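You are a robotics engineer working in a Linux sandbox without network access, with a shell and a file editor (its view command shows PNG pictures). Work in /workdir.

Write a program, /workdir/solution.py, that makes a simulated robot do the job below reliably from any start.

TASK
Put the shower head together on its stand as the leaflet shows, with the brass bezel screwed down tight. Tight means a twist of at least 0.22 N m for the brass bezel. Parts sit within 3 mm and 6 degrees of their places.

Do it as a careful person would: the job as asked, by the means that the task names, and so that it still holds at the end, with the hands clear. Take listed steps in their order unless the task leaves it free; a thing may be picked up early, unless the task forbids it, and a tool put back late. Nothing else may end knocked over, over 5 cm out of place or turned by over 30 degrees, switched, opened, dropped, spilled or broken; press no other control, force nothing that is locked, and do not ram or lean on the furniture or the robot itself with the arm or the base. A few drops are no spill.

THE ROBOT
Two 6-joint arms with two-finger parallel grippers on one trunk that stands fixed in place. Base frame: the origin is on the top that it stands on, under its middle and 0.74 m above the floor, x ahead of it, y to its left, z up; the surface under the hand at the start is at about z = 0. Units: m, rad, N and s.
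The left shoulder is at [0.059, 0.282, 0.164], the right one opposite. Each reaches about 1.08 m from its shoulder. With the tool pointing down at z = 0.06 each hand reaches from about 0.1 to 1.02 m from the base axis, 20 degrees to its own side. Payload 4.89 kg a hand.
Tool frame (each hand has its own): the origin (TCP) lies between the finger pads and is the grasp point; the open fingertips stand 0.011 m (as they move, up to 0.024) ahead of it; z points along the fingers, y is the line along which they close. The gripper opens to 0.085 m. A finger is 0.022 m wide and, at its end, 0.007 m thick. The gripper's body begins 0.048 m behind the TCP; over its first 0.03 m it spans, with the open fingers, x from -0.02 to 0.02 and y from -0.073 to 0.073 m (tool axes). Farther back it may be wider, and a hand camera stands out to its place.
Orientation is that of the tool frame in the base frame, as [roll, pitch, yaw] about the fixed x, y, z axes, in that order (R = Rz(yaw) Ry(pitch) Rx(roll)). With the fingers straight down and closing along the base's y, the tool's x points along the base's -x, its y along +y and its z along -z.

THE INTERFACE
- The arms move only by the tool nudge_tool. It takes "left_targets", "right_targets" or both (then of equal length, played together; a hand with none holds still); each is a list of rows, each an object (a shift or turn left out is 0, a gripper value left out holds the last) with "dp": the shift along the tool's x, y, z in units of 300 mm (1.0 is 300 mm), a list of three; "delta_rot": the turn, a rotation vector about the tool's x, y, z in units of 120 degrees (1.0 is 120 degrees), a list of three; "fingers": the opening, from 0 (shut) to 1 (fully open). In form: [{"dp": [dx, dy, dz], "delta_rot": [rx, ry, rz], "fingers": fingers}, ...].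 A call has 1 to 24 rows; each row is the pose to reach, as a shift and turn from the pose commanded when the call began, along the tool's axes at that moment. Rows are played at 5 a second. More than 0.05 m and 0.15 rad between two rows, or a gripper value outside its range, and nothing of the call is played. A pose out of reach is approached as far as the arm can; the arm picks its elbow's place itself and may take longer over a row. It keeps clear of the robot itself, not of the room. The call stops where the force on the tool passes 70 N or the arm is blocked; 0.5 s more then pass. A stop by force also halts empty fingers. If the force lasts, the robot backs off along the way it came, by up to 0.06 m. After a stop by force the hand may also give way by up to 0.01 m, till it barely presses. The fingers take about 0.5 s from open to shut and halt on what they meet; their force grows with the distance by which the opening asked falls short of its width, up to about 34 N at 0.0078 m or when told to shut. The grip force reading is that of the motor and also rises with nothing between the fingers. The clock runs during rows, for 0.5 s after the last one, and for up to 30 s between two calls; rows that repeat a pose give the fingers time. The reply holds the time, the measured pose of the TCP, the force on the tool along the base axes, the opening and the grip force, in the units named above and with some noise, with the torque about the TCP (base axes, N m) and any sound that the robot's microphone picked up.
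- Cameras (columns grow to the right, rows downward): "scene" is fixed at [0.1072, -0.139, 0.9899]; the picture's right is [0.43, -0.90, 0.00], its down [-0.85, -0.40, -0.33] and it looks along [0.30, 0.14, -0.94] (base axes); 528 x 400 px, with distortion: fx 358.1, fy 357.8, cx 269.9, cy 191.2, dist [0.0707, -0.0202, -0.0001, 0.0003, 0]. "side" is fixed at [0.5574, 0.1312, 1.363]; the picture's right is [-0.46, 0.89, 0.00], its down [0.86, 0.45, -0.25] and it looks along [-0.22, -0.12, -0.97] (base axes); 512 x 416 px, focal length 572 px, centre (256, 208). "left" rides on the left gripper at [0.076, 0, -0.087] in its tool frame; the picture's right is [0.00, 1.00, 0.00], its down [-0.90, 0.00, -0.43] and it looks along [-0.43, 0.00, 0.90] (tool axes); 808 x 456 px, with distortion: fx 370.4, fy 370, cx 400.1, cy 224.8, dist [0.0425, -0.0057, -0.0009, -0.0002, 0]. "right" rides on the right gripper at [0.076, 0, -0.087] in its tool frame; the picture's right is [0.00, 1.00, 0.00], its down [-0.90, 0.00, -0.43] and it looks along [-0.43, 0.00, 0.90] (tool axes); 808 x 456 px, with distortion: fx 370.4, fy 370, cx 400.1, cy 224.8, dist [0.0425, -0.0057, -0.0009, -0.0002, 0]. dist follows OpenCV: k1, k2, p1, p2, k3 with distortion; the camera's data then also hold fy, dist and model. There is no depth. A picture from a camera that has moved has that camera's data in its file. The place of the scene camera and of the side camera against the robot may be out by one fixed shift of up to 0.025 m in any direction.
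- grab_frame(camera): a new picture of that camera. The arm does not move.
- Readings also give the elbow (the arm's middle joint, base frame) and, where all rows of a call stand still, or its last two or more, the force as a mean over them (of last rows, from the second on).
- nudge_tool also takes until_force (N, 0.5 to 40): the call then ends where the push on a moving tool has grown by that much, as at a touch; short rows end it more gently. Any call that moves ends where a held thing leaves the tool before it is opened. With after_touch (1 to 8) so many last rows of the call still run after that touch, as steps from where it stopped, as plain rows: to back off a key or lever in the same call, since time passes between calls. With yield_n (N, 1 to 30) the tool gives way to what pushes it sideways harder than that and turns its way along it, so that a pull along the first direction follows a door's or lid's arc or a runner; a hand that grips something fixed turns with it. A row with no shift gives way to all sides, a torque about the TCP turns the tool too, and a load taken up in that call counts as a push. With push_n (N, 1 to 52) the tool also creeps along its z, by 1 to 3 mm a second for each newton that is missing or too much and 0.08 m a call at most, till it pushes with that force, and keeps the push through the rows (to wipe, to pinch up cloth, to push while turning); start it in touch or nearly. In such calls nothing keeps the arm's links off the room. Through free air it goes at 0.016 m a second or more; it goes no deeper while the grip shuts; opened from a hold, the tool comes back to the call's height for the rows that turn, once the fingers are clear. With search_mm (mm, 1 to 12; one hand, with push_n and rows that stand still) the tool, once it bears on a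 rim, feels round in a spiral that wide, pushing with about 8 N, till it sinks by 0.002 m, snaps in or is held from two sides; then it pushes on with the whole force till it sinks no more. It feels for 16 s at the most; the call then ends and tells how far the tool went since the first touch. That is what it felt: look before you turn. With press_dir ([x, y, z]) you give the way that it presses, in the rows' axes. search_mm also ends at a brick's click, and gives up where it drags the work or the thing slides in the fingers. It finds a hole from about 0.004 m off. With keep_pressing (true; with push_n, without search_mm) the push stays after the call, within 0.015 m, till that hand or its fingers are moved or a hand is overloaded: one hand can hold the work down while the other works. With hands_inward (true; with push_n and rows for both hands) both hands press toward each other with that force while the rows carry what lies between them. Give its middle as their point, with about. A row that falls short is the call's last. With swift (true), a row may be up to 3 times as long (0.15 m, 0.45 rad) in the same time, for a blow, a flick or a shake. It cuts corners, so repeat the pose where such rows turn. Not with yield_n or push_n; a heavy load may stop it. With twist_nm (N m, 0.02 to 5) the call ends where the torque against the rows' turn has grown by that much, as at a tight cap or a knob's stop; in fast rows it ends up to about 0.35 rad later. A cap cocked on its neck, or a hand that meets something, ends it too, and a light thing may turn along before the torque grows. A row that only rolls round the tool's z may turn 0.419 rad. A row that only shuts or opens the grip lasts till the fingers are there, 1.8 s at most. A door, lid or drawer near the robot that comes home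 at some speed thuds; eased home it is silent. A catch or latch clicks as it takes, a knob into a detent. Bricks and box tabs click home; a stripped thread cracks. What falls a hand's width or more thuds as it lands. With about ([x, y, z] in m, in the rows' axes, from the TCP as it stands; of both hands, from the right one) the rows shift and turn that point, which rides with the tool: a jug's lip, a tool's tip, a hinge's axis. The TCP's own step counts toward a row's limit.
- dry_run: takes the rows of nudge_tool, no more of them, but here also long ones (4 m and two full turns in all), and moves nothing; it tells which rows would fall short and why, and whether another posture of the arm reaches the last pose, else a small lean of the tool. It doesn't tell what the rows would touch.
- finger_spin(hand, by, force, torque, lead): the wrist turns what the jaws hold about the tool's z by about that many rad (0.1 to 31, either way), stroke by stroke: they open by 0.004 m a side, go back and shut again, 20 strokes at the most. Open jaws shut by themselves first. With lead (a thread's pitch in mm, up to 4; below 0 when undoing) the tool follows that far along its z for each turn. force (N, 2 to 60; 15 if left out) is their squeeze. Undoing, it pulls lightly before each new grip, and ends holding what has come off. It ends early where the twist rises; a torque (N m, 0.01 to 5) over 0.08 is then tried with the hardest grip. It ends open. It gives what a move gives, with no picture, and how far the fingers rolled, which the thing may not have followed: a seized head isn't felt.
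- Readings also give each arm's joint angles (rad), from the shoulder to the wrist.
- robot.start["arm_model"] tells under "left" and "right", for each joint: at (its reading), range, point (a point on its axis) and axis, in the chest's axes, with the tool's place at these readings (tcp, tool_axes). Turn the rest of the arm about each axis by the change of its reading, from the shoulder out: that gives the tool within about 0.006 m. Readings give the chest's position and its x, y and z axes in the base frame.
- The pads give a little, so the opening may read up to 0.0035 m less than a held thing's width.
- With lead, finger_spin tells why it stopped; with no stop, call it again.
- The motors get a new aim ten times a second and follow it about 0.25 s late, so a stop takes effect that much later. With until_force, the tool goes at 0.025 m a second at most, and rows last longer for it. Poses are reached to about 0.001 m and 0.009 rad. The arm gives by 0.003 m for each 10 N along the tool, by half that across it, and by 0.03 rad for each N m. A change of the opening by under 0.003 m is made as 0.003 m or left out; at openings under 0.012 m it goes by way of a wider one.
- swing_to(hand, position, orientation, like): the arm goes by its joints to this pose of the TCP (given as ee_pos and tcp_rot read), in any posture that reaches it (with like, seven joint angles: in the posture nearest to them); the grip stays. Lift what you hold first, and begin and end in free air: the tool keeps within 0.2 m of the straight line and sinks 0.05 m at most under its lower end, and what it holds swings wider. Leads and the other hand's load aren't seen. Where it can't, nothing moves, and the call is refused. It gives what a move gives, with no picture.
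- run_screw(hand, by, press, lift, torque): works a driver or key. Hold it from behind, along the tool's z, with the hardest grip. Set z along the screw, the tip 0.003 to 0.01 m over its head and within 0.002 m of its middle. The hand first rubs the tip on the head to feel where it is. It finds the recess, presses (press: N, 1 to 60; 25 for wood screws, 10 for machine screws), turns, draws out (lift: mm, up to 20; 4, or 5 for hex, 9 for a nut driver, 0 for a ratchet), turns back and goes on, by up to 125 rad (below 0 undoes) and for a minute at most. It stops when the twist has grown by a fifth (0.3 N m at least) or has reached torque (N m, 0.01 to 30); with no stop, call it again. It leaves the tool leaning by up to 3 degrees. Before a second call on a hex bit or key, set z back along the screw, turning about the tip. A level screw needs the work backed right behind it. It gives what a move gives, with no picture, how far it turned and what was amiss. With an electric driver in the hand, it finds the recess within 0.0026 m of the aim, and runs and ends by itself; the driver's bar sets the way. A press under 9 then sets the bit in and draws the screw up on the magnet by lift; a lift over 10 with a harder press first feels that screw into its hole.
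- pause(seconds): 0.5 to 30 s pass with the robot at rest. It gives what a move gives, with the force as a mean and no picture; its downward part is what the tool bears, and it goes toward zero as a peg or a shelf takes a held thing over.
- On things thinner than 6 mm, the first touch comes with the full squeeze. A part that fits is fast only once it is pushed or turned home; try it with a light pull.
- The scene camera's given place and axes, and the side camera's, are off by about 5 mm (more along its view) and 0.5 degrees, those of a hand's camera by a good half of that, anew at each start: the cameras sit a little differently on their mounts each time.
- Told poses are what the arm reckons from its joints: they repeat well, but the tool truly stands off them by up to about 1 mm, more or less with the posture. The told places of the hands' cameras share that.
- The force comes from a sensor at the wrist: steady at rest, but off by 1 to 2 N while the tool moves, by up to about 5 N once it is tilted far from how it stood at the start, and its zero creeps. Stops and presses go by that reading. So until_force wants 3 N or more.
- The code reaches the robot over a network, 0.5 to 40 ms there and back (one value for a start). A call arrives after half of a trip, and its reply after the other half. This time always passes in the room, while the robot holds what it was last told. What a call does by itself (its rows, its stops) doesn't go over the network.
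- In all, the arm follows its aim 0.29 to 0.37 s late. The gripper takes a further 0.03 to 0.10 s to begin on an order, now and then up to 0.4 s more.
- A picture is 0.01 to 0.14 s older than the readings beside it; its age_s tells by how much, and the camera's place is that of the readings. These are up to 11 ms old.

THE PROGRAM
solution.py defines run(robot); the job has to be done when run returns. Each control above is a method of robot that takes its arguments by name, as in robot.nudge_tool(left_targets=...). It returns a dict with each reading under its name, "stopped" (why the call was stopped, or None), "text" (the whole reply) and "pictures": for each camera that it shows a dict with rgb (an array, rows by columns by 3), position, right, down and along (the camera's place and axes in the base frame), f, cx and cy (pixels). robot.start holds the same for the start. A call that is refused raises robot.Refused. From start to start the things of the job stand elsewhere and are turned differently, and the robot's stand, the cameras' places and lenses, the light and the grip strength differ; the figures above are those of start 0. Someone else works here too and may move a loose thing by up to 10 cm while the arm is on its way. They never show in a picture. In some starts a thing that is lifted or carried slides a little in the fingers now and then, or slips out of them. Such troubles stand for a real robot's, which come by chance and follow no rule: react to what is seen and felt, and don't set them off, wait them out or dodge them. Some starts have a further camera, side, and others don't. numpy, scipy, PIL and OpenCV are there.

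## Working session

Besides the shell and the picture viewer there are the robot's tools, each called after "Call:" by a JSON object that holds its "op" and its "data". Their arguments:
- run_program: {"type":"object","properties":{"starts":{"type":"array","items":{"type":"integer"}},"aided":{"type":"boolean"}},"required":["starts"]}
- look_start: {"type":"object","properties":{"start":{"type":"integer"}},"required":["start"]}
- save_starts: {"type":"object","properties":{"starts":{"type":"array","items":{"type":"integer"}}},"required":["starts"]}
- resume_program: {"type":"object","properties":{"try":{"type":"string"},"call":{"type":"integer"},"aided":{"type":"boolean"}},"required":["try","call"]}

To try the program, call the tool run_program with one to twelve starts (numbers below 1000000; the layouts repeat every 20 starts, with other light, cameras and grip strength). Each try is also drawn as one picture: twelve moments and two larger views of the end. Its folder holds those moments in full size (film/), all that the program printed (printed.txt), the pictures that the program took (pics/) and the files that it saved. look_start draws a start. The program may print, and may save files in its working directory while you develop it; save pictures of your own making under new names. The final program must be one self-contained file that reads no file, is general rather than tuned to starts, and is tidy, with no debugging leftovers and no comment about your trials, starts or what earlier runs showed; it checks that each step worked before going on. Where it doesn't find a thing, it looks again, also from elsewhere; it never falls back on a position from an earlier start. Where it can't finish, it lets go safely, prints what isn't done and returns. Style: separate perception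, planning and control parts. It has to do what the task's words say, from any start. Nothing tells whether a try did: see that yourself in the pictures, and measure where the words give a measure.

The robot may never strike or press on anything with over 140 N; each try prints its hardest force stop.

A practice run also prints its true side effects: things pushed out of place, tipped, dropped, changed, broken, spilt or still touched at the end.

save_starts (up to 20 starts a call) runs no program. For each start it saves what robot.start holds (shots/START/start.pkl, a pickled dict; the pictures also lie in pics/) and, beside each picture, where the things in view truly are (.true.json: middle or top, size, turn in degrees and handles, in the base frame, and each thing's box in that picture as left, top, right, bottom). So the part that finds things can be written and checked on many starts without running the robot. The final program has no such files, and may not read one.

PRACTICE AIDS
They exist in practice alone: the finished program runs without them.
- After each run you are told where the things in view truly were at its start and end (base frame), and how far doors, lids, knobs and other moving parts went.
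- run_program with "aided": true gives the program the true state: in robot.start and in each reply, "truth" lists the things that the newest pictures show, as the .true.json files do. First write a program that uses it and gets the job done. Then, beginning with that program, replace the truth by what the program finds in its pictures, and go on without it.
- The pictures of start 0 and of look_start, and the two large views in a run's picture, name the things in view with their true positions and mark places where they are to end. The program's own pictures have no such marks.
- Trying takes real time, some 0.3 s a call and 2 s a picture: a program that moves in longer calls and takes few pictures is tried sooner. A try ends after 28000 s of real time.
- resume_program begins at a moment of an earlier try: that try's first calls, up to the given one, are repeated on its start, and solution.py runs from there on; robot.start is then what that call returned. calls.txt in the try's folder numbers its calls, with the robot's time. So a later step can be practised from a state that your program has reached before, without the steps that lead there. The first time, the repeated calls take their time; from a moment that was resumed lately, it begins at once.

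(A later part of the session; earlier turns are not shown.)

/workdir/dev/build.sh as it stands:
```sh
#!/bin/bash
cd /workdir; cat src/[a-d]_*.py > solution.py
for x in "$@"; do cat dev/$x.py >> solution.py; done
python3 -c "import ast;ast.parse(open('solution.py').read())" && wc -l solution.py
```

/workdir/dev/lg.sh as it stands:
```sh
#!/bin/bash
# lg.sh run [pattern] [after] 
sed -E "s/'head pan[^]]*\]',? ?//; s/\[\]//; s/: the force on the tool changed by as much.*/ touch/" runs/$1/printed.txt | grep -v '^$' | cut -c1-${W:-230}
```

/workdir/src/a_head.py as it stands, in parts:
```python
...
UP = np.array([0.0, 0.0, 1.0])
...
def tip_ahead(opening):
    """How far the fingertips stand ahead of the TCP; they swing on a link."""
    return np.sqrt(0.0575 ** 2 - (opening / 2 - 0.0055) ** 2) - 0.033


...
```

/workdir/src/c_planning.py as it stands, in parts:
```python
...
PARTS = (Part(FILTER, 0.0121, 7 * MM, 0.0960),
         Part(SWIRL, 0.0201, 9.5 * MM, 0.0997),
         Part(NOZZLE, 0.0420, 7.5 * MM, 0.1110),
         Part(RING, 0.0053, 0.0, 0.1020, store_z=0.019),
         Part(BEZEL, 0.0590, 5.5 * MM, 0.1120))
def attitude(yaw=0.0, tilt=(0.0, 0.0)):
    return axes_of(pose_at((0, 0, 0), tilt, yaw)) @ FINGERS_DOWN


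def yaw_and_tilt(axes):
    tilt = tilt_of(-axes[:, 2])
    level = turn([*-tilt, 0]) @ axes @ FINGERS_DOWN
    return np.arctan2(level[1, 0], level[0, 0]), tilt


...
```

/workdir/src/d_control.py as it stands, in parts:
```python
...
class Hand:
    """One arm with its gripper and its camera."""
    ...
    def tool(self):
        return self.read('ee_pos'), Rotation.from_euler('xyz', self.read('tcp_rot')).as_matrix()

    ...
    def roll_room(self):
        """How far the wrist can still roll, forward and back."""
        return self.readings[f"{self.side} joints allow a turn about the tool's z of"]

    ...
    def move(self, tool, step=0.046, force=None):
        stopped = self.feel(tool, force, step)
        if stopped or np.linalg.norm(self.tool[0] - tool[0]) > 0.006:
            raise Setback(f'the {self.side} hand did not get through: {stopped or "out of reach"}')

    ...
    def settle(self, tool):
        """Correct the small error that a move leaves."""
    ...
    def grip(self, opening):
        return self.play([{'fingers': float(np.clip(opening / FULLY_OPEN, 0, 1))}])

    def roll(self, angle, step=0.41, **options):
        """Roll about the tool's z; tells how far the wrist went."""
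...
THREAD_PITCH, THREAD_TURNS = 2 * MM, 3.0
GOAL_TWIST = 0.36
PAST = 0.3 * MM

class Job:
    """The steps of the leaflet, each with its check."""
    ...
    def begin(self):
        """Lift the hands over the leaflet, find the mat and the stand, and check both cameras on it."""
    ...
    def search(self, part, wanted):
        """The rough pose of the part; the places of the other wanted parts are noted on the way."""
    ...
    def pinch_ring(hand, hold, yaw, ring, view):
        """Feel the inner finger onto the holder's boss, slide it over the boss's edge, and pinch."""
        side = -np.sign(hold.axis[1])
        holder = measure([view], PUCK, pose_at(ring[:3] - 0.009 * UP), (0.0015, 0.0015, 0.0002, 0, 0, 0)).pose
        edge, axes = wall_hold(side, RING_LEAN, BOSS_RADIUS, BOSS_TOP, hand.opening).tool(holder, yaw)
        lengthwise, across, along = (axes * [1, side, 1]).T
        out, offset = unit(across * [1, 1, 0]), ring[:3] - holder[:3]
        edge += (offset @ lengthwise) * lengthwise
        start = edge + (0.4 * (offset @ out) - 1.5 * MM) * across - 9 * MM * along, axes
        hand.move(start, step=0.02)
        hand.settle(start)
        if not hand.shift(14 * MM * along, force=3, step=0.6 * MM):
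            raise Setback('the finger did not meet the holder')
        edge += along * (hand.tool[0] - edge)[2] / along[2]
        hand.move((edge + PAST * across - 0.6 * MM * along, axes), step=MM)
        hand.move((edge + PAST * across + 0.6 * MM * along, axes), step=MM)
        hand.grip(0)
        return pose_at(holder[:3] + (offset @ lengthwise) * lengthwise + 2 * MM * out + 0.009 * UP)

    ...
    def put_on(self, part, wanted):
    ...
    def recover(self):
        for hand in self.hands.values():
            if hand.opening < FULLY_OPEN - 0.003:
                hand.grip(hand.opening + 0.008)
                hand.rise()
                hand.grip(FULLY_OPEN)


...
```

```bash
cd /workdir; dev/lg.sh 032_start160 | sed -n '163,203p' | cut -c1-150;  dev/lg.sh 032_start169 | grep screw_down | head -50 | cut -c1-150
```

```text
    191.8 r feel<move<take n=1  p=[ 458.9 -130.1   56.4] yaw=0 F=[ 0.2 -0.4  0.6] Tz=0.02 w=71.2 
    193.7 r feel<move<take n=6 {'until_force': 6} p=[ 457.4 -130.4   33.9] yaw=0 F=[ 0.6 -0.2  0.9] Tz=0.00 w=71.2 
    195.8 r grip<take<put_on n=1  p=[ 457.4 -130.4   34.1] yaw=-0 F=[ 0.7 -0.4  0.7] Tz=0.02 w=59.5 
    197.1 r feel<move<put_on n=3  p=[ 458.1 -130.    41.9] yaw=-0 F=[ 0.8 -0.1 -1.3] Tz=0.00 w=59.5 
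    198.7 r feel<move<carry n=5  p=[ 457.2 -130.4  180.7] yaw=-0 F=[ 0.5 -0.4 -1.5] Tz=-0.01 w=59.5 
    200.6 r feel<move<carry n=6  p=[333.2 -36.2 174.3] yaw=-0 F=[ 1.  -0.1 -0.4] Tz=0.00 w=59.5 
  look v035_carry right t=201 real=367
  measure carry brass bezel q=0.94 [ 0.3332 -0.0369  0.1507] tilt [0.  0.5] vs guess [-0.7 -0.9  0.9] truth [([0.335, -0.037, 0.158], [0.15, 0.165], 0
    202.0 r feel<move<lower n=2  p=[333.3 -34.3 156.6] yaw=0 F=[ 0.2 -0.3 -0.6] Tz=0.01 w=59.5 
    205.0 r feel<shift<lower n=13 {'until_force': 4} p=[333.1 -34.5 135.8] yaw=0 F=[ 0.4 -0.1  0.8] Tz=0.02 w=59.5 ['stopped in row 13 (right hand) to
DBG brass bezel: foot at 0.1122
    205.9 r feel<shift<set_down n=1  p=[333.1 -34.5 135.8] yaw=0 F=[ 0.8  0.1 -2.5] Tz=0.01 w=59.5 
    207.0 r grip<set_down<put_on n=1  p=[333.3 -34.6 137. ] yaw=0 F=[-0.1 -0.4  0.6] Tz=0.01 w=64.8 
    207.8 r grip<regrip<screw_down n=1  p=[333.3 -34.6 136.9] yaw=0 F=[ 0.1 -0.3  0.5] Tz=0.00 w=68.8 
    210.4 r roll<regrip<screw_down n=9  p=[333.3 -34.5 136.6] yaw=-161 F=[ 0.6 -0.7  0.3] Tz=0.01 w=68.8 
    211.3 r feel<move<settle n=1  p=[333.4 -34.5 136.6] yaw=-161 F=[ 0.5 -0.6  0.4] Tz=0.00 w=68.8 
    212.2 r feel<move<settle n=1  p=[333.9 -35.3 137.5] yaw=-161 F=[ 0.5 -0.4 -0.1] Tz=0.01 w=68.8 
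    213.2 r grip<regrip<screw_down n=1  p=[333.8 -34.9 137.8] yaw=-161 F=[ 0.1 -0.8  2.4] Tz=0.00 w=59.2 
    217.1 r roll<screw_down<put_on n=14 {'push_n': 4, 'twist_nm': 0.3} p=[334.3 -35.4 135.8] yaw=-126 F=[ 0.  -0.2  3.9] Tz=0.04 w=59.2 
    218.2 r grip<regrip<screw_down n=1  p=[334.1 -35.4 134.7] yaw=-125 F=[ 0.3 -0.2  0.9] Tz=0.01 w=68.8 
    221.7 r roll<regrip<screw_down n=14  p=[333.8 -35.2 134.4] yaw=-167 F=[ 0.5 -0.2  0.3] Tz=0.00 w=68.8 
    222.7 r grip<regrip<screw_down n=1  p=[333.8 -35.  134.6] yaw=-167 F=[0.4 0.1 0.1] Tz=0.06 w=59.5 
    226.6 r roll<screw_down<put_on n=14 {'push_n': 4, 'twist_nm': 0.3} p=[334.2 -35.  132.5] yaw=-131 F=[3.4 1.8 2.6] Tz=0.04 w=59.5 
    228.1 r grip<regrip<screw_down n=1  p=[334.1 -35.  132.5] yaw=-132 F=[ 0.8 -0.3  0.2] Tz=0.00 w=69.1 
    231.6 r roll<regrip<screw_down n=14  p=[334.1 -34.8 131. ] yaw=-163 F=[0.3 0.  0.2] Tz=0.01 w=69.1 
    232.5 r feel<move<settle n=1  p=[333.2 -35.3 132.9] yaw=-163 F=[0.7 0.  0. ] Tz=-0.02 w=69.1 
    233.3 r feel<move<settle n=1  p=[333.2 -35.3 132.9] yaw=-163 F=[0.6 0.  0.2] Tz=-0.01 w=69.1 
    234.2 r feel<move<settle n=1  p=[334.2 -34.8 132.8] yaw=-163 F=[ 0.2 -0.3 -0.1] Tz=-0.02 w=69.1 
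    235.1 r feel<move<settle n=1  p=[334.1 -34.9 132.8] yaw=-163 F=[ 0.3 -0.4 -0.2] Tz=-0.01 w=69.1 
    236.0 r feel<move<settle n=1  p=[333.1 -35.3 133.9] yaw=-162 F=[ 0.6 -0.3 -0.4] Tz=-0.01 w=69.1 
    237.0 r grip<regrip<screw_down n=1  p=[333.  -35.1 134. ] yaw=-162 F=[-1.3  2.7 -0.3] Tz=-0.03 w=58.3 
    240.9 r roll<screw_down<put_on n=14 {'push_n': 4, 'twist_nm': 0.3} p=[334.  -35.6 132.1] yaw=-126 F=[1.7 1.  5.2] Tz=0.03 w=58.3 
    242.4 r grip<regrip<screw_down n=1  p=[333.9 -35.6 132. ] yaw=-127 F=[ 0.4 -0.2  0.2] Tz=0.00 w=69.1 
    245.9 r roll<regrip<screw_down n=14  p=[333.8 -35.5 130.1] yaw=-158 F=[ 0.2 -0.3 -0.2] Tz=0.00 w=69.1 
    246.8 r feel<move<settle n=1  p=[333.7 -35.7 130.8] yaw=-158 F=[ 0.2 -0.1  0.1] Tz=0.00 w=69.1 
    247.6 r feel<move<settle n=1  p=[333.8 -35.6 131.9] yaw=-158 F=[ 0.5 -0.5 -0.1] Tz=-0.01 w=69.1 
    248.5 r feel<move<settle n=1  p=[333.2 -34.7 131.8] yaw=-158 F=[ 0.6 -0.4  0. ] Tz=-0.01 w=69.1 
    249.4 r feel<move<settle n=1  p=[333.7 -35.7 130.9] yaw=-158 F=[ 0.3 -0.3  0.3] Tz=-0.02 w=69.1 
    250.2 r feel<move<settle n=1  p=[333.1 -34.8 131. ] yaw=-158 F=[ 0.4 -0.4  0.1] Tz=0.01 w=69.1 
    251.3 r grip<regrip<screw_down n=1  p=[333.2 -35.1 131.1] yaw=-158 F=[ 0.3 -1.8  1.7] Tz=-0.03 w=59.5 
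    252.8 r roll<screw_down<put_on n=4 {'push_n': 4, 'twist_nm': 0.3} p=[333.8 -34.  130.2] yaw=130 F=[1.7 4.1 2.8] Tz=0.04 w=59.5 
    266.8 r grip<regrip<screw_down n=1  p=[337.3 -84.2 137.4] yaw=-0 F=[-0.5 -0.2  0. ] Tz=0.02 w=69.7 
    269.2 r roll<regrip<screw_down n=9  p=[337.  -84.4 137.2] yaw=-171 F=[0.2 0.2 0.4] Tz=-0.01 w=69.7 
    273.8 r grip<regrip<screw_down n=1  p=[336.4 -84.8 136.7] yaw=-171 F=[ 2.3 -2.5  0.9] Tz=0.03 w=59.1 
    277.8 r roll<screw_down<put_on n=14 {'push_n': 4, 'twist_nm': 0.3} p=[335.1 -85.1 134.4] yaw=-136 F=[-3.9 -5.5  3. ] Tz=0.05 w=58.4 
    279.3 r grip<regrip<screw_down n=1  p=[335.1 -85.  134.3] yaw=-136 F=[ 0.5 -0.7  0.5] Tz=0.02 w=69.2 
    282.7 r roll<regrip<screw_down n=14  p=[336.  -83.4 133.9] yaw=-167 F=[ 0.1 -0.1  0.5] Tz=0.05 w=69.2 
    283.8 r grip<regrip<screw_down n=1  p=[336.5 -84.7 134.2] yaw=-167 F=[ 2.2 -2.   0.3] Tz=-0.02 w=59.6 
    287.7 r roll<screw_down<put_on n=14 {'push_n': 4, 'twist_nm': 0.3} p=[336.  -83.7 132.3] yaw=-131 F=[-0.7 -0.4  3.4] Tz=0.03 w=59.6 
    288.8 r grip<regrip<screw_down n=1  p=[335.7 -83.8 131.4] yaw=-131 F=[-0.4  0.2  0.4] Tz=0.01 w=69.2 
    292.2 r roll<regrip<screw_down n=14  p=[335.6 -83.5 131.9] yaw=-173 F=[-0.2  0.2  0.2] Tz=0.01 w=69.2 
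    297.0 r grip<regrip<screw_down n=1  p=[336.1 -84.4 132.9] yaw=-173 F=[-0.3 -4.3  1.1] Tz=0.00 w=59.1 
    300.9 r roll<screw_down<put_on n=14 {'push_n': 4, 'twist_nm': 0.3} p=[335.7 -84.4 130.6] yaw=-137 F=[-1.6 -3.9  1.7] Tz=0.04 w=59.1 
    302.4 r grip<regrip<screw_down n=1  p=[335.6 -84.4 130.5] yaw=-137 F=[ 0.4 -0.1  0.7] Tz=0.01 w=68.8 
    305.9 r roll<regrip<screw_down n=14  p=[336.4 -83.2 130.5] yaw=-168 F=[-0.1 -0.1  0.1] Tz=0.02 w=68.8 
    307.8 r grip<regrip<screw_down n=1  p=[336.2 -84.5 130.9] yaw=-169 F=[ 0.3 -5.2  0.5] Tz=0.03 w=59.1 
    309.3 r roll<screw_down<put_on n=4 {'push_n': 4, 'twist_nm': 0.3} p=[335.6 -85.6 130.6] yaw=118 F=[-2.4 -6.3  5.2] Tz=0.08 w=59.1 
    315.0 r roll<screw_down<put_on n=24 {'twist_nm': 0.22} p=[335.4 -83.2 130.2] yaw=79 F=[-0.7 -0.2  0.1] Tz=-0.01 w=58.4 ['stopped in row 24 (right 
    315.8 r roll<screw_down<put_on n=1  p=[335.4 -83.2 130.2] yaw=78 F=[-0.5 -0.4  0.1] Tz=0.27 w=58.4 
    316.7 r roll<screw_down<put_on n=1  p=[335.4 -83.2 130.1] yaw=77 F=[ 1.6  0.4 -0.3] Tz=0.30 w=58.4 
    317.6 r roll<screw_down<put_on n=1  p=[335.4 -83.1 130.1] yaw=77 F=[-0.8 -0.5 -0.1] Tz=0.43 w=58.4 
    318.4 r steady_twist<screw_down<put_on n=1  p=[335.4 -83.1 130.1] yaw=76 F=[-0.1 -1.3  1.3] Tz=0.24 w=58.4 
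    319.3 r steady_twist<screw_down<put_on n=1  p=[335.4 -83.1 130. ] yaw=76 F=[-0.8 -0.1  0.2] Tz=0.44 w=58.4 
    320.2 r steady_twist<screw_down<put_on n=1  p=[335.4 -83.1 130. ] yaw=76 F=[1.3 0.5 0.2] Tz=0.07 w=58.4 
    321.1 r roll<screw_down<put_on n=1  p=[335.5 -83.1 130. ] yaw=75 F=[ 0.9 -0.9  0.4] Tz=0.44 w=58.4 
    321.9 r steady_twist<screw_down<put_on n=1  p=[335.5 -83.1 130. ] yaw=75 F=[-1.1 -0.3  0.8] Tz=0.57 w=58.4 
    322.8 r steady_twist<screw_down<put_on n=1  p=[335.5 -83.  130. ] yaw=75 F=[ 0.1 -0.2  0.5] Tz=0.29 w=58.4 
    323.7 r steady_twist<screw_down<put_on n=1  p=[335.5 -83.  130. ] yaw=75 F=[0.4 0.1 0.3] Tz=0.26 w=58.4 
    324.6 r roll<screw_down<put_on n=1  p=[335.5 -83.  129.9] yaw=75 F=[ 0.3 -0.9  0.6] Tz=0.44 w=58.9 
    325.4 r steady_twist<screw_down<put_on n=1  p=[335.5 -83.  129.9] yaw=75 F=[ 0.2 -0.7  0.6] Tz=0.45 w=58.9 
    326.3 r steady_twist<screw_down<put_on n=1  p=[335.5 -83.  129.9] yaw=74 F=[-0.6 -0.6  0.4] Tz=0.47 w=58.9 
    327.2 r steady_twist<screw_down<put_on n=1  p=[335.5 -83.  129.9] yaw=74 F=[ 0.  -1.   0.7] Tz=0.35 w=58.9 
    328.2 r grip<screw_down<put_on n=1  p=[335.5 -83.  129.8] yaw=74 F=[ 0.1 -0.2  0.1] Tz=0.00 w=70.4 
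```

```bash
cd /workdir; cat > dev/x5.py <<'EOF'

def run(robot):
    import time
    np.set_printoptions(precision=2, suppress=True, linewidth=220)
    H = Hand(robot, 'right'); rng = np.random.default_rng(1); t0 = time.time()
    H.grip(0.0605); H.grip(0.07)
    home = H.tool[0].copy()
    H.readings.update(robot.grab_frame(camera='right'))
    def by(): return [t['yaw'] for t in H.readings['truth'] if t['name'][:4] == 'bras'][0]
    def hy(): return np.degrees(yaw_and_tilt(H.tool[1])[0])
    def check():
        if np.linalg.norm(H.tool[0] - home) > 0.015 or 'stops so far' in H.readings['text']: print('BLOWN'); raise SystemExit
    try:
        H.move((home, attitude(np.radians(74)))); H.grip(0.055)
        for k in range(6):
            H.roll(-np.radians(1)); print('undo', '%.1f' % hy(), by(), H.twist); check()
        H.roll(-np.radians(6), step=0.03); print('undo', '%.1f' % hy(), by(), H.twist)
        for k in range(12):
            H.roll(np.radians(1)); print('do', '%.1f' % hy(), by(), H.twist); check()
            if H.twist > 0.42: break
        for i in range(12):
            H.roll(-np.radians(20), step=0.1); H.grip(0.069); y0 = by()
            H.move((home, attitude(np.radians(rng.uniform(80, 110))))); H.grip(0.055); w = H.opening; h0 = hy()
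            step = (0.02, 0.03)[i % 2]
            H.roll(24 * step, step=step, twist_nm=0.3); s = H.readings['stopped']; tz = H.twist; w1 = H.opening; h1 = hy(); check()
            H.grip(0.069); check()
            print(i, 'step', step, 'from', y0, 'to', by(), 'hand %.1f' % (h1 - h0), 'w %.1f %.1f' % (w * 1e3, w1 * 1e3), tz, str(s)[:30], 'real %.0f' % (time.time() - t0), flush=True)
            H.move((home, attitude(np.radians(74)))); H.grip(0.055); check()
    except SystemExit:
        pass
    print('\n' * 3000)
EOF
dev/build.sh x5
```

```text
1000 solution.py
```

Call:
{"op": "resume_program", "data": {"try": "032_start160", "call": 217, "aided": true}}

```text
start 160: the program ran to its end; ended at 291 s after 10 calls; force stops 1, the hardest at 533 N; side effects: none; picture: runs/042_start160/film.png
truly, at the start (base frame, m): filter screen middle [0.386, 0.235, 0.019], turned 125.0 degrees; swirl insert middle [0.469, 0.013, 0.018], turned -111.0 degrees; nozzle plate middle [0.386, 0.151, 0.018], turned 136.0 degrees; sealing ring middle [0.315, -0.24, 0.021], turned -90.0 degrees; brass bezel middle [0.459, -0.13, 0.018], turned -89.0 degrees; shower head leaflet middle [0.657, -0.076, 0.133], turned -95.0 degrees; shower head shell middle [0.335, -0.035, 0.062], turned -90.0 degrees; shower head board middle [0.37, -0.035, 0.011], turned -90.0 degrees
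truly, at the end (base frame, m): nozzle plate middle [0.318, -0.135, 0.191], turned 92.0 degrees; sealing ring middle [0.325, -0.127, 0.188], turned -138.0 degrees; brass bezel middle [0.317, -0.134, 0.184], turned -141.0 degrees; shower head shell middle [0.321, -0.117, 0.132], turned -158.0 degrees; shower head board middle [0.37, -0.035, 0.013], turned -90.0 degrees; shower head leaflet middle [0.657, -0.076, 0.133], turned -95.0 degrees
```

```bash
cd /workdir; grep -v '^$' runs/042_start160/printed.txt | cut -c1-260
```

```text
undo 74.8 -94.0 -0.24
undo 75.2 -94.0 -0.39
undo 76.3 -93.0 -0.35
undo 77.4 -92.0 -0.27
undo 78.8 -130.0 0.11
BLOWN
```

```bash
cd /workdir; cat > dev/x6.py <<'EOF'

def _stress(self, H):
    import time
    t0 = time.time(); rng = np.random.default_rng(int(H.stand[1] * 1e6) % 1000)
    start = np.array([*H.stand[:2], 0.112 + 0.0055 + tip_ahead(0.059)]); turned = 0
    def regrip(yaw=None):
        H.grip(0.069)
        if yaw is None: H.roll(H.roll_room[1] + 0.2)
        depth = THREAD_PITCH * min(turned / (2 * np.pi), THREAD_TURNS)
        H.settle((start - depth * UP, attitude(yaw_and_tilt(H.tool[1])[0] if yaw is None else yaw)))
        H.grip(0.055)
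    regrip()
    free = 2 * np.pi * THREAD_TURNS - 0.6
    while turned < free - 0.05:
        turned += H.roll(min(H.roll_room[0] - 0.1, free - turned), push_n=4, twist_nm=0.3)
        if H.readings['stopped']: break
        if H.roll_room[0] < 1.5: regrip()
    H.readings.update(H.robot.grab_frame(camera=H.side)); home = H.tool[0].copy()
    def by():
        T = {t['name']: t for t in H.readings['truth']}
        return [T[n]['yaw'] if n in T else None for n in ('brass bezel', 'sealing ring')], T['brass bezel']['centre'][2]
    def check(tag):
        if np.linalg.norm(H.tool[0] - home) > 0.015 or 'stops so far' in H.readings['text']: print('RES BLOWN', tag); raise SystemExit
    for i in range(25):
        step = (0.02, 0.03)[i % 2]; y0 = by(); w = H.opening; a = 0
        for k in range(5):
            a += H.roll(24 * step, step=step, twist_nm=0.3); s = H.readings['stopped']; check('tighten')
            if s: break
        tz = H.twist; w1 = H.opening
        H.grip(0.069); check('open')
        print('RES', i, 'step', step, 'from', y0, 'to', by(), 'hand %.1f' % np.degrees(a), 'w %.1f %.1f' % (w * 1e3, w1 * 1e3), tz, bool(s), 'real %.0f' % (time.time() - t0), flush=True)
        H.grip(0.055); check('grip'); H.roll(-np.radians(20), step=0.1); check('undo')
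        H.grip(0.069); H.move((H.tool[0], attitude(np.radians(rng.uniform(80, 110))))); regrip(yaw_and_tilt(H.tool[1])[0]); check('regrip')
        if time.time() - t0 > 1500: break
    raise SystemExit
Job.screw_down = _stress

def _run(robot):
    job = Job(robot); job.begin()
    mode = int(round(job.layout.stand[1] * 200) + round(job.layout.stand[0] * 200)) % 3
    parts = [PARTS[4:], PARTS[3:], PARTS[2:]][mode]; print('RES mode', [p.shape.name for p in parts])
    try:
        for part in parts:
            for attempt in range(3):
                try:
                    job.put_on(part, PARTS); break
                except Setback as setback:
                    print(f'RES SETBACK {part.shape.name}: {setback}'); job.recover()
    except SystemExit:
        pass
EOF
sed -i 's/^PAST = 0.3 \* MM/PAST = -0.3 * MM/; s/hand.shift(14 \* MM \* along/hand.shift(14.4 * MM * along/' src/d_control.py; dev/build.sh shim x6
```

```text
1061 solution.py
```

Call:
{"op": "run_program", "data": {"starts": [160,161,162,163,164,165,166,167,168,169,170,171], "aided": true}}

```text
start 160: the program ran to its end; ended at 520 s after 336 calls; force stops 0; side effects: sh bezel is still touched; picture: runs/043_start160/film.png
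truly, at the start (base frame, m): filter screen middle [0.386, 0.235, 0.019], turned 125.0 degrees; swirl insert middle [0.469, 0.013, 0.018], turned -111.0 degrees; nozzle plate middle [0.386, 0.151, 0.018], turned 136.0 degrees; sealing ring middle [0.315, -0.24, 0.021], turned -90.0 degrees; brass bezel middle [0.459, -0.13, 0.018], turned -89.0 degrees; shower head leaflet middle [0.657, -0.076, 0.133], turned -95.0 degrees; shower head shell middle [0.335, -0.035, 0.062], turned -90.0 degrees; shower head board middle [0.37, -0.035, 0.011], turned -90.0 degrees
truly, at the end (base frame, m): filter screen middle [0.386, 0.235, 0.019], turned 125.0 degrees; swirl insert middle [0.469, 0.013, 0.018], turned -111.0 degrees; nozzle plate middle [0.386, 0.151, 0.018], turned 136.0 degrees; sealing ring middle [0.314, -0.24, 0.021], turned -90.0 degrees; brass bezel middle [0.334, -0.036, 0.113], turned -66.0 degrees; shower head shell middle [0.334, -0.036, 0.062], turned -90.0 degrees; shower head board middle [0.37, -0.035, 0.011], turned -90.0 degrees; shower head leaflet middle [0.657, -0.076, 0.133], turned -95.0 degrees

start 161: the program ran to its end; ended at 512 s after 335 calls; force stops 0; side effects: sh bezel is still touched; picture: runs/043_start161/film.png
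truly, at the start (base frame, m): filter screen middle [0.222, 0.153, 0.019], turned 153.0 degrees; swirl insert middle [0.474, -0.098, 0.018], turned 103.0 degrees; nozzle plate middle [0.499, 0.096, 0.018], turned -142.0 degrees; sealing ring middle [0.315, -0.19, 0.021], turned -90.0 degrees; brass bezel middle [0.483, -0.192, 0.018], turned 136.0 degrees; shower head leaflet middle [0.668, 0.014, 0.133], turned -92.0 degrees; shower head shell middle [0.335, 0.015, 0.062], turned -90.0 degrees; shower head board middle [0.37, 0.015, 0.011], turned -90.0 degrees
truly, at the end (base frame, m): filter screen middle [0.222, 0.154, 0.019], turned 153.0 degrees; swirl insert middle [0.474, -0.098, 0.018], turned 103.0 degrees; nozzle plate middle [0.499, 0.096, 0.018], turned -142.0 degrees; sealing ring middle [0.334, 0.015, 0.104], turned -92.0 degrees; brass bezel middle [0.335, 0.016, 0.113], turned 116.0 degrees; shower head shell middle [0.335, 0.016, 0.062], turned -90.0 degrees; shower head board middle [0.37, 0.015, 0.011], turned -90.0 degrees; shower head leaflet middle [0.668, 0.014, 0.133], turned -92.0 degrees

start 162: the program ran to its end; ended at 534 s after 332 calls; force stops 0; side effects: sh bezel is still touched; picture: runs/043_start162/film.png
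truly, at the start (base frame, m): filter screen middle [0.273, 0.098, 0.019], turned -88.0 degrees; swirl insert middle [0.376, -0.158, 0.018], turned 45.0 degrees; nozzle plate middle [0.493, -0.002, 0.018], turned 51.0 degrees; sealing ring middle [0.315, -0.24, 0.021], turned -90.0 degrees; brass bezel middle [0.44, -0.25, 0.018], turned -90.0 degrees; shower head leaflet middle [0.657, -0.054, 0.133], turned -87.0 degrees; shower head shell middle [0.335, -0.035, 0.062], turned -90.0 degrees; shower head board middle [0.37, -0.035, 0.011], turned -90.0 degrees
truly, at the end (base frame, m): filter screen middle [0.273, 0.098, 0.019], turned -88.0 degrees; swirl insert middle [0.376, -0.158, 0.018], turned 45.0 degrees; nozzle plate middle [0.493, -0.002, 0.018], turned 51.0 degrees; sealing ring middle [0.315, -0.24, 0.021], turned -90.0 degrees; brass bezel middle [0.335, -0.035, 0.113], turned -81.0 degrees; shower head shell middle [0.335, -0.035, 0.062], turned -90.0 degrees; shower head board middle [0.37, -0.035, 0.011], turned -90.0 degrees; shower head leaflet middle [0.657, -0.054, 0.133], turned -87.0 degrees

start 163: the program ran to its end; ended at 480 s after 300 calls; force stops 0; side effects: sh bezel is still touched; picture: runs/043_start163/film.png
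truly, at the start (base frame, m): filter screen middle [0.177, 0.182, 0.019], turned 45.0 degrees; swirl insert middle [0.436, -0.001, 0.018], turned 161.0 degrees; nozzle plate middle [0.395, 0.173, 0.018], turned -61.0 degrees; sealing ring middle [0.265, -0.19, 0.021], turned -90.0 degrees; brass bezel middle [0.372, -0.132, 0.018], turned 155.0 degrees; shower head leaflet middle [0.621, -0.026, 0.133], turned -89.0 degrees
truly, at the end (base frame, m): filter screen middle [0.177, 0.182, 0.019], turned 45.0 degrees; swirl insert middle [0.436, -0.001, 0.018], turned 161.0 degrees; nozzle plate middle [0.395, 0.173, 0.018], turned -61.0 degrees; sealing ring middle [0.265, -0.19, 0.021], turned -90.0 degrees; brass bezel middle [0.284, 0.014, 0.113], turned 175.0 degrees; shower head shell middle [0.284, 0.014, 0.062], turned -90.0 degrees; shower head board middle [0.32, 0.015, 0.011], turned -90.0 degrees; shower head leaflet middle [0.621, -0.026, 0.133], turned -89.0 degrees

start 164: the program ran to its end; ended at 536 s after 381 calls; force stops 0; side effects: sh bezel is still touched; picture: runs/043_start164/film.png
truly, at the start (base frame, m): filter screen middle [0.268, 0.19, 0.019], turned 76.0 degrees; swirl insert middle [0.496, -0.047, 0.018], turned 43.0 degrees; nozzle plate middle [0.406, 0.207, 0.018], turned -21.0 degrees; sealing ring middle [0.315, -0.19, 0.021], turned -90.0 degrees; brass bezel middle [0.49, -0.159, 0.018], turned 122.0 degrees; shower head leaflet middle [0.657, -0.024, 0.133], turned -91.0 degrees
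truly, at the end (base frame, m): filter screen middle [0.269, 0.19, 0.019], turned 76.0 degrees; swirl insert middle [0.497, -0.047, 0.018], turned 43.0 degrees; nozzle plate middle [0.407, 0.207, 0.018], turned -21.0 degrees; sealing ring middle [0.336, 0.014, 0.104], turned -92.0 degrees; brass bezel middle [0.336, 0.015, 0.113], turned 94.0 degrees; shower head shell middle [0.336, 0.015, 0.062], turned -90.0 degrees; shower head board middle [0.371, 0.015, 0.011], turned -90.0 degrees; shower head leaflet middle [0.657, -0.024, 0.133], turned -91.0 degrees

start 165: the program ran to its end; ended at 503 s after 314 calls; force stops 0; side effects: sh bezel is still touched; picture: runs/043_start165/film.png
truly, at the start (base frame, m): filter screen middle [0.264, 0.188, 0.019], turned -32.0 degrees; swirl insert middle [0.494, 0.076, 0.018], turned -18.0 degrees; nozzle plate middle [0.404, 0.175, 0.018], turned 171.0 degrees; sealing ring middle [0.315, -0.24, 0.021], turned -90.0 degrees; brass bezel middle [0.41, -0.249, 0.018], turned 99.0 degrees; shower head leaflet middle [0.657, -0.046, 0.133], turned -92.0 degrees; shower head shell middle [0.335, -0.035, 0.062], turned -90.0 degrees
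truly, at the end (base frame, m): filter screen middle [0.264, 0.188, 0.019], turned -32.0 degrees; swirl insert middle [0.494, 0.076, 0.018], turned -18.0 degrees; nozzle plate middle [0.404, 0.175, 0.018], turned 171.0 degrees; sealing ring middle [0.315, -0.24, 0.021], turned -90.0 degrees; brass bezel middle [0.335, -0.035, 0.113], turned 118.0 degrees; shower head shell middle [0.335, -0.035, 0.062], turned -90.0 degrees; shower head board middle [0.37, -0.035, 0.011], turned -90.0 degrees; shower head leaflet middle [0.657, -0.046, 0.133], turned -92.0 degrees

start 166: the program ran to its end; ended at 482 s after 339 calls; force stops 0; side effects: sh bezel is still touched; picture: runs/043_start166/film.png
truly, at the start (base frame, m): filter screen middle [0.234, 0.138, 0.019], turned 143.0 degrees; swirl insert middle [0.509, -0.002, 0.018], turned -170.0 degrees; nozzle plate middle [0.356, 0.202, 0.018], turned -118.0 degrees; sealing ring middle [0.315, -0.19, 0.021], turned -90.0 degrees; brass bezel middle [0.432, -0.152, 0.018], turned 165.0 degrees; shower head leaflet middle [0.666, 0.031, 0.133], turned -90.0 degrees; shower head shell middle [0.335, 0.015, 0.062], turned -90.0 degrees; shower head board middle [0.37, 0.015, 0.011], turned -90.0 degrees
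truly, at the end (base frame, m): filter screen middle [0.234, 0.138, 0.019], turned 143.0 degrees; swirl insert middle [0.509, -0.002, 0.018], turned -170.0 degrees; nozzle plate middle [0.356, 0.202, 0.018], turned -118.0 degrees; sealing ring middle [0.335, 0.015, 0.104], turned -93.0 degrees; brass bezel middle [0.335, 0.015, 0.113], turned 124.0 degrees; shower head shell middle [0.335, 0.015, 0.062], turned -90.0 degrees; shower head board middle [0.37, 0.015, 0.011], turned -90.0 degrees; shower head leaflet middle [0.666, 0.031, 0.133], turned -90.0 degrees

start 167: the program ran to its end; ended at 490 s after 334 calls; force stops 0; side effects: sh bezel is still touched; picture: runs/043_start167/film.png
truly, at the start (base frame, m): filter screen middle [0.226, 0.061, 0.019], turned -77.0 degrees; swirl insert middle [0.494, 0.018, 0.018], turned 27.0 degrees; nozzle plate middle [0.346, 0.148, 0.018], turned 150.0 degrees; sealing ring middle [0.315, -0.19, 0.021], turned -90.0 degrees; brass bezel middle [0.467, -0.127, 0.018], turned -97.0 degrees; shower head leaflet middle [0.65, -0.093, 0.133], turned -91.0 degrees; shower head shell middle [0.335, 0.015, 0.062], turned -90.0 degrees; shower head board middle [0.37, 0.015, 0.011], turned -90.0 degrees
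truly, at the end (base frame, m): filter screen middle [0.226, 0.061, 0.019], turned -77.0 degrees; swirl insert middle [0.494, 0.018, 0.018], turned 27.0 degrees; nozzle plate middle [0.346, 0.148, 0.018], turned 150.0 degrees; sealing ring middle [0.334, 0.014, 0.104], turned -88.0 degrees; brass bezel middle [0.334, 0.015, 0.113], turned -121.0 degrees; shower head shell middle [0.334, 0.015, 0.062], turned -91.0 degrees; shower head board middle [0.37, 0.015, 0.011], turned -90.0 degrees; shower head leaflet middle [0.65, -0.093, 0.133], turned -91.0 degrees

start 168: the program ran to its end; ended at 553 s after 345 calls; force stops 0; side effects: sh bezel is still touched; picture: runs/043_start168/film.png
truly, at the start (base frame, m): filter screen middle [0.252, -0.149, 0.019], turned 34.0 degrees; swirl insert middle [0.453, -0.065, 0.018], turned 154.0 degrees; nozzle plate middle [0.485, 0.035, 0.018], turned -178.0 degrees; sealing ring middle [0.315, -0.24, 0.021], turned -90.0 degrees; brass bezel middle [0.444, -0.227, 0.018], turned 14.0 degrees; shower head leaflet middle [0.636, 0.001, 0.133], turned -90.0 degrees; shower head shell middle [0.335, -0.035, 0.062], turned -90.0 degrees; shower head board middle [0.37, -0.035, 0.011], turned -90.0 degrees
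truly, at the end (base frame, m): filter screen middle [0.252, -0.149, 0.019], turned 33.0 degrees; swirl insert middle [0.453, -0.065, 0.018], turned 154.0 degrees; nozzle plate middle [0.486, 0.035, 0.018], turned -178.0 degrees; sealing ring middle [0.315, -0.24, 0.021], turned -90.0 degrees; brass bezel middle [0.336, -0.035, 0.113], turned 36.0 degrees; shower head shell middle [0.336, -0.035, 0.062], turned -90.0 degrees; shower head board middle [0.37, -0.035, 0.011], turned -90.0 degrees; shower head leaflet middle [0.636, 0.001, 0.133], turned -90.0 degrees

start 169: the program ran to its end; ended at 560 s after 408 calls; force stops 0; side effects: sh bezel is still touched; picture: runs/043_start169/film.png
truly, at the start (base frame, m): filter screen middle [0.242, 0.027, 0.019], turned -16.0 degrees; swirl insert middle [0.452, -0.047, 0.018], turned 53.0 degrees; nozzle plate middle [0.471, -0.243, 0.018], turned -137.0 degrees; sealing ring middle [0.315, -0.29, 0.021], turned -90.0 degrees; brass bezel middle [0.35, -0.21, 0.018], turned 179.0 degrees; shower head shell middle [0.335, -0.085, 0.062], turned -90.0 degrees; shower head board middle [0.37, -0.085, 0.011], turned -90.0 degrees; shower head leaflet middle [0.661, -0.005, 0.133], turned -87.0 degrees
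truly, at the end (base frame, m): filter screen middle [0.243, 0.028, 0.019], turned -16.0 degrees; swirl insert middle [0.453, -0.046, 0.018], turned 53.0 degrees; nozzle plate middle [0.336, -0.084, 0.119], turned -147.0 degrees; sealing ring middle [0.336, -0.085, 0.104], turned -96.0 degrees; brass bezel middle [0.335, -0.085, 0.113], turned -163.0 degrees; shower head shell middle [0.335, -0.085, 0.062], turned -90.0 degrees; shower head board middle [0.371, -0.084, 0.011], turned -90.0 degrees; shower head leaflet middle [0.661, -0.005, 0.133], turned -87.0 degrees

start 170: the program ran to its end; ended at 460 s after 353 calls; force stops 0; side effects: sh bezel is still touched; picture: runs/043_start170/film.png
truly, at the start (base frame, m): filter screen middle [0.259, 0.234, 0.019], turned 100.0 degrees; swirl insert middle [0.392, -0.136, 0.018], turned -96.0 degrees; nozzle plate middle [0.405, 0.208, 0.018], turned -64.0 degrees; sealing ring middle [0.265, -0.14, 0.021], turned -90.0 degrees; brass bezel middle [0.448, 0.021, 0.018], turned -14.0 degrees; shower head leaflet middle [0.604, 0.083, 0.133], turned -90.0 degrees; shower head board middle [0.32, 0.065, 0.011], turned -90.0 degrees; shower head shell middle [0.285, 0.065, 0.062], turned -90.0 degrees
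truly, at the end (base frame, m): filter screen middle [0.259, 0.234, 0.019], turned 100.0 degrees; swirl insert middle [0.392, -0.136, 0.018], turned -95.0 degrees; nozzle plate middle [0.405, 0.208, 0.018], turned -64.0 degrees; sealing ring middle [0.285, 0.064, 0.104], turned -93.0 degrees; brass bezel middle [0.284, 0.064, 0.113], turned -54.0 degrees; shower head shell middle [0.284, 0.064, 0.062], turned -90.0 degrees; shower head board middle [0.32, 0.065, 0.011], turned -90.0 degrees; shower head leaflet middle [0.604, 0.083, 0.133], turned -90.0 degrees

start 171: the program ran to its end; ended at 530 s after 320 calls; force stops 0; side effects: sh bezel is still touched; picture: runs/043_start171/film.png
truly, at the start (base frame, m): filter screen middle [0.121, -0.03, 0.019], turned 146.0 degrees; swirl insert middle [0.356, -0.22, 0.018], turned 18.0 degrees; nozzle plate middle [0.289, 0.121, 0.018], turned -168.0 degrees; sealing ring middle [0.215, -0.29, 0.021], turned -90.0 degrees; brass bezel middle [0.34, -0.3, 0.018], turned -90.0 degrees; shower head leaflet middle [0.553, -0.064, 0.133], turned -85.0 degrees; shower head board middle [0.27, -0.085, 0.011], turned -90.0 degrees; shower head shell middle [0.235, -0.085, 0.062], turned -90.0 degrees
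truly, at the end (base frame, m): filter screen middle [0.122, -0.03, 0.019], turned 146.0 degrees; swirl insert middle [0.357, -0.22, 0.018], turned 18.0 degrees; nozzle plate middle [0.29, 0.121, 0.018], turned -168.0 degrees; sealing ring middle [0.216, -0.29, 0.021], turned -90.0 degrees; brass bezel middle [0.236, -0.085, 0.113], turned -71.0 degrees; shower head shell middle [0.236, -0.085, 0.062], turned -90.0 degrees; shower head board middle [0.271, -0.085, 0.011], turned -90.0 degrees; shower head leaflet middle [0.553, -0.064, 0.133], turned -85.0 degrees
```

```bash
cd /workdir; for s in 160 161 162 163 164 165 166 167 168 169 170 171; do f=runs/043_start$s/printed.txt; echo "== $s $(grep 'RES mode' $f | cut -c10-) $(grep -c '^RES [0-9]' $f) cycles $(grep -E 'BLOWN|SETBACK' $f | tr '\n' ' ')"; grep '^RES [0-9]' $f | python3 -c "
import sys,re
o=[]
for l in sys.stdin:
    m=re.search(r'step (\S+) from \(\[(\S+), .*? to \(\[(\S+), .*hand (\S+) w (\S+) (\S+) (\S+) (\S+)',l)
    o.append('%d%s%s'%(float(m[3]),'c' if float(m[6])>59.0 else 'f','' if m[8]=='True' else '!'))
print('   ',' '.join(o))"; done; grep '^RES [0-9]' runs/043_start164/printed.txt | head -8 | cut -c1-170
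```

```text
== 160 ['brass bezel'] 25 cycles 
    -89f -84c -83f -89f -89c -89f -89c -85f -83f -84f -85f -83f -83f -84f -89f -89f -83f -84f -84f -89f -83c -85c -83c -89f -85c
== 161 ['sealing ring', 'brass bezel'] 25 cycles 
    96c! 97f 96f 97f 98c 98f 97f 97f 98c 97f 98c 98f 98f 98f 98f 97f 98f 97f 98f 97f 98c 96f 98f 98f 96f
== 162 ['brass bezel'] 25 cycles RES SETBACK brass bezel: it is no longer where it was seen 
    -95f -89c -87f -87f -90f -91c -90f -91f -90f -96f -93c -96f -91c -96c -90c -91f -96f -96c -90f -91c -90c -96f -90c -89c -96c
== 163 ['brass bezel'] 25 cycles 
    150f 150f 157c 154f 155f 154c 156c 154f 155f 154f 155c 154c 150c 155c 155c 150f 154c 154f 155c 155c 155c 153f 152c 155c 155f
== 164 ['sealing ring', 'brass bezel'] 25 cycles 
    84c 84f 84c 84c 84f 83c 85f 83f 84f 84f 84c 83f 84c 83c 83f 83f 84c 84c 84f 84f 83f 84c 84c 83f 84c
== 165 ['brass bezel'] 25 cycles RES SETBACK brass bezel: it is no longer where it was seen 
    101f 107c 101c 107c 107f 101c 106f 107f 104c 101f 108f 107c 102c 105c 101f 106f 108c 101c 105c 104c 106c 101c 103c 106c 103c
== 166 ['sealing ring', 'brass bezel'] 25 cycles RES SETBACK brass bezel: the right hand did not get through: stopped in row 4 (right hand): the held thing left the tool; the commanded pose is now the measured one 
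    129f 129c 130f 129f 124f 124f 124f 124c 124c 124f 124f 124c 124f 124f 124c 124f 124c 124c 124f 124f 124c 124f 124f 124c 124f
== 167 ['sealing ring', 'brass bezel'] 25 cycles 
    -138f -138f -138c -136c -136c -137f -136f -136c -135c -137f -135c -137f -136f -138f -137c -137f -137f -136f -136f -138f -136f -136f -137f -136c -137c
== 168 ['brass bezel'] 25 cycles RES SETBACK brass bezel: the right hand did not get through: stopped in row 5 (right hand): the held thing left the tool; the commanded pose is now the measured one 
    11f 16f 14c 17c 17c 11f 11f 13f 16c 11f 15c 13f 12c 18c 10f 10f 10f 15f 16c 16c 11f 16f 16f 14f 16f
== 169 ['nozzle plate', 'sealing ring', 'brass bezel'] 25 cycles RES SETBACK nozzle plate: the right hand did not get through: stopped in row 5 (right hand): the held thing left the tool; the commanded pose is now the measured one 
    177c 177c 177c 177f 177c 176f 177c 177c 177c 177f 177c 177f 177c 177c 177f 177f 177f 177f 177f 177f 177c 177f 177c 177c 177c
== 170 ['sealing ring', 'brass bezel'] 25 cycles 
    -50c -51f -52f -50c -51c -50f -50f -50c -49f -54f -54c -54f -54f -54f -54f -54c -54f -54c -54c -54c -54f -54f -54f -54c -54f
== 171 ['brass bezel'] 25 cycles 
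    -90f -87c -86c -84f -85f -89c -86c -86f -86f -86c -85f -85c -90c -87c -90f -90c -86f -86c -87f -89c -85c -90c -86f -89c -90f
RES 0 step 0.02 from ([159.0, -92.0], 0.113) to ([84.0, -92.0], 0.113) hand 75.3 w 59.7 59.7 0.07 True real 172
RES 1 step 0.03 from ([95.0, -92.0], 0.113) to ([84.0, -92.0], 0.113) hand 14.4 w 59.3 58.5 -0.11 True real 208
RES 2 step 0.02 from ([104.0, -92.0], 0.113) to ([84.0, -92.0], 0.113) hand 19.6 w 59.7 59.7 -0.02 True real 248
RES 3 step 0.03 from ([104.0, -92.0], 0.113) to ([84.0, -92.0], 0.113) hand 20.3 w 59.7 59.7 0.0 True real 288
RES 4 step 0.02 from ([103.0, -92.0], 0.113) to ([84.0, -92.0], 0.113) hand 20.8 w 58.9 58.5 -0.29 True real 341
RES 5 step 0.03 from ([104.0, -92.0], 0.113) to ([83.0, -92.0], 0.113) hand 20.3 w 59.3 59.3 -0.13 True real 379
RES 6 step 0.02 from ([97.0, -92.0], 0.113) to ([85.0, -92.0], 0.113) hand 12.0 w 58.9 58.9 0.02 True real 415
RES 7 step 0.03 from ([103.0, -92.0], 0.113) to ([83.0, -92.0], 0.113) hand 19.8 w 58.9 58.9 -0.04 True real 456
```

```bash
cd /workdir; for s in 160 166; do grep '^RES [0-9]' runs/043_start$s/printed.txt | head -12 | sed -E 's/\], 0.113\)//g; s/real.*//' | cut -c1-120; done;  W=200 dev/lg.sh 043_start160 | grep -A16 '^RES 0 ' | sed -E 's/<[a-z_<]+//'
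```

```text
RES 0 step 0.02 from ([-46.0, -90.0 to ([-89.0, -90.0 hand 50.0 w 59.2 58.3 -0.14 True 
RES 1 step 0.03 from ([-69.0, -90.0 to ([-84.0, -90.0 hand 14.7 w 59.2 59.2 -0.22 True 
RES 2 step 0.02 from ([-70.0, -90.0 to ([-83.0, -90.0 hand 20.1 w 59.5 58.3 -0.03 True 
RES 3 step 0.03 from ([-63.0, -90.0 to ([-89.0, -90.0 hand 38.1 w 59.5 58.3 -0.12 True 
RES 4 step 0.02 from ([-70.0, -90.0 to ([-89.0, -90.0 hand 21.6 w 59.5 59.5 -0.22 True 
RES 5 step 0.03 from ([-79.0, -90.0 to ([-89.0, -90.0 hand 11.1 w 58.3 58.3 -0.1 True 
RES 6 step 0.02 from ([-70.0, -90.0 to ([-89.0, -90.0 hand 19.9 w 59.2 59.2 -0.03 True 
RES 7 step 0.03 from ([-73.0, -90.0 to ([-85.0, -90.0 hand 11.4 w 58.8 58.8 -0.12 True 
RES 8 step 0.02 from ([-68.0, -90.0 to ([-83.0, -90.0 hand 22.9 w 59.5 58.3 -0.07 True 
RES 9 step 0.03 from ([-62.0, -90.0 to ([-84.0, -90.0 hand 25.7 w 59.2 58.3 -0.3 True 
RES 10 step 0.02 from ([-64.0, -90.0 to ([-85.0, -90.0 hand 24.5 w 58.8 58.3 -0.3 True 
RES 11 step 0.03 from ([-65.0, -90.0 to ([-83.0, -90.0 hand 17.8 w 58.3 58.3 -0.14 True 
RES 0 step 0.02 from ([-157.0, -93.0 to ([129.0, -93.0 hand 87.7 w 59.5 58.4 -0.21 True 
RES 1 step 0.03 from ([149.0, -93.0 to ([129.0, -93.0 hand 19.3 w 59.2 59.2 -0.11 True 
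RES 2 step 0.02 from ([145.0, -93.0 to ([130.0, -93.0 hand 20.1 w 59.2 58.4 -0.21 True 
RES 3 step 0.03 from ([150.0, -93.0 to ([129.0, -93.0 hand 15.7 w 59.5 58.9 -0.1 True 
RES 4 step 0.02 from ([146.0, -93.0 to ([124.0, -93.0 hand 14.2 w 59.5 58.4 -0.18 True 
RES 5 step 0.03 from ([124.0, -93.0 to ([124.0, -93.0 hand 3.1 w 58.9 58.4 -0.21 True 
RES 6 step 0.02 from ([124.0, -93.0 to ([124.0, -93.0 hand 12.3 w 59.5 58.4 -0.07 True 
RES 7 step 0.03 from ([124.0, -93.0 to ([124.0, -93.0 hand 1.3 w 59.5 59.5 -0.27 True 
RES 8 step 0.02 from ([124.0, -93.0 to ([124.0, -93.0 hand 0.9 w 59.5 59.5 -0.27 True 
RES 9 step 0.03 from ([124.0, -93.0 to ([124.0, -93.0 hand 0.4 w 58.9 58.9 -0.09 True 
RES 10 step 0.02 from ([124.0, -93.0 to ([124.0, -93.0 hand 4.2 w 59.2 58.4 -0.18 True 
RES 11 step 0.03 from ([124.0, -93.0 to ([124.0, -93.0 hand 1.4 w 59.5 59.5 -0.29 True 
RES 0 step 0.02 from ([-46.0, -90.0], 0.113) to ([-89.0, -90.0], 0.113) hand 50.0 w 59.2 58.3 -0.14 True real 141
    131.2 r grip n=1  p=[334.3 -35.6 130.7] yaw=79 F=[ 0.2 -0.7  0.2] Tz=0.00 w=58.3 
    132.7 r roll n=4  p=[334.5 -35.6 130.8] yaw=99 F=[0.5 0.  0.3] Tz=-0.12 w=58.3 
    133.7 r grip n=1  p=[334.4 -35.6 130.7] yaw=100 F=[-0.1 -0.4  0.2] Tz=0.00 w=69.1 
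    134.7 r feel n=1  p=[334.6 -35.5 130.7] yaw=93 F=[-0.1 -0.2  0.4] Tz=0.02 w=69.1 
    135.6 r grip n=1  p=[334.5 -35.5 130.6] yaw=93 F=[-0.1 -0.5  0.2] Tz=0.02 w=69.1 
    136.4 r feel n=1  p=[334.  -34.6 130.6] yaw=93 F=[-0.2 -0.6  0.3] Tz=0.02 w=69.1 
    137.3 r feel n=1  p=[333.2 -35.1 130.7] yaw=93 F=[ 0.1 -0.6  0.3] Tz=0.01 w=69.1 
    138.4 r grip n=1  p=[334.3 -35.1 131.3] yaw=93 F=[ 3.   1.5 -0.3] Tz=0.00 w=59.2 
    142.6 r roll n=24 {'twist_nm': 0.3} p=[334.2 -35.2 131.2] yaw=78 F=[ 0.6  0.1 -0.4] Tz=-0.22 w=59.2 ['stopped in row 10 (right hand): the torque grew by the amount asked; the commanded 
    143.7 r grip n=1  p=[334.2 -35.2 131.2] yaw=79 F=[ 0.5 -0.2 -0.5] Tz=0.00 w=68.8 
RES 1 step 0.03 from ([-69.0, -90.0], 0.113) to ([-84.0, -90.0], 0.113) hand 14.7 w 59.2 59.2 -0.22 True real 175
    144.7 r grip n=1  p=[334.3 -35.1 131.2] yaw=79 F=[ 0.6 -0.3 -0.2] Tz=0.01 w=59.2 
    146.2 r roll n=4  p=[334.3 -35.2 131.3] yaw=98 F=[ 0.2 -0.2  0.4] Tz=-0.14 w=58.3 
    147.3 r grip n=1  p=[334.3 -35.2 131.3] yaw=99 F=[ 0.1 -0.4 -0.4] Tz=0.01 w=69.1 
    148.2 r feel n=1  p=[334.4 -35.  131.2] yaw=106 F=[ 0.1 -0.6  0.5] Tz=0.01 w=69.1 
    149.0 r grip n=1  p=[334.4 -35.1 131.2] yaw=106 F=[ 0.  -0.6  0.2] Tz=0.00 w=69.1 
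```

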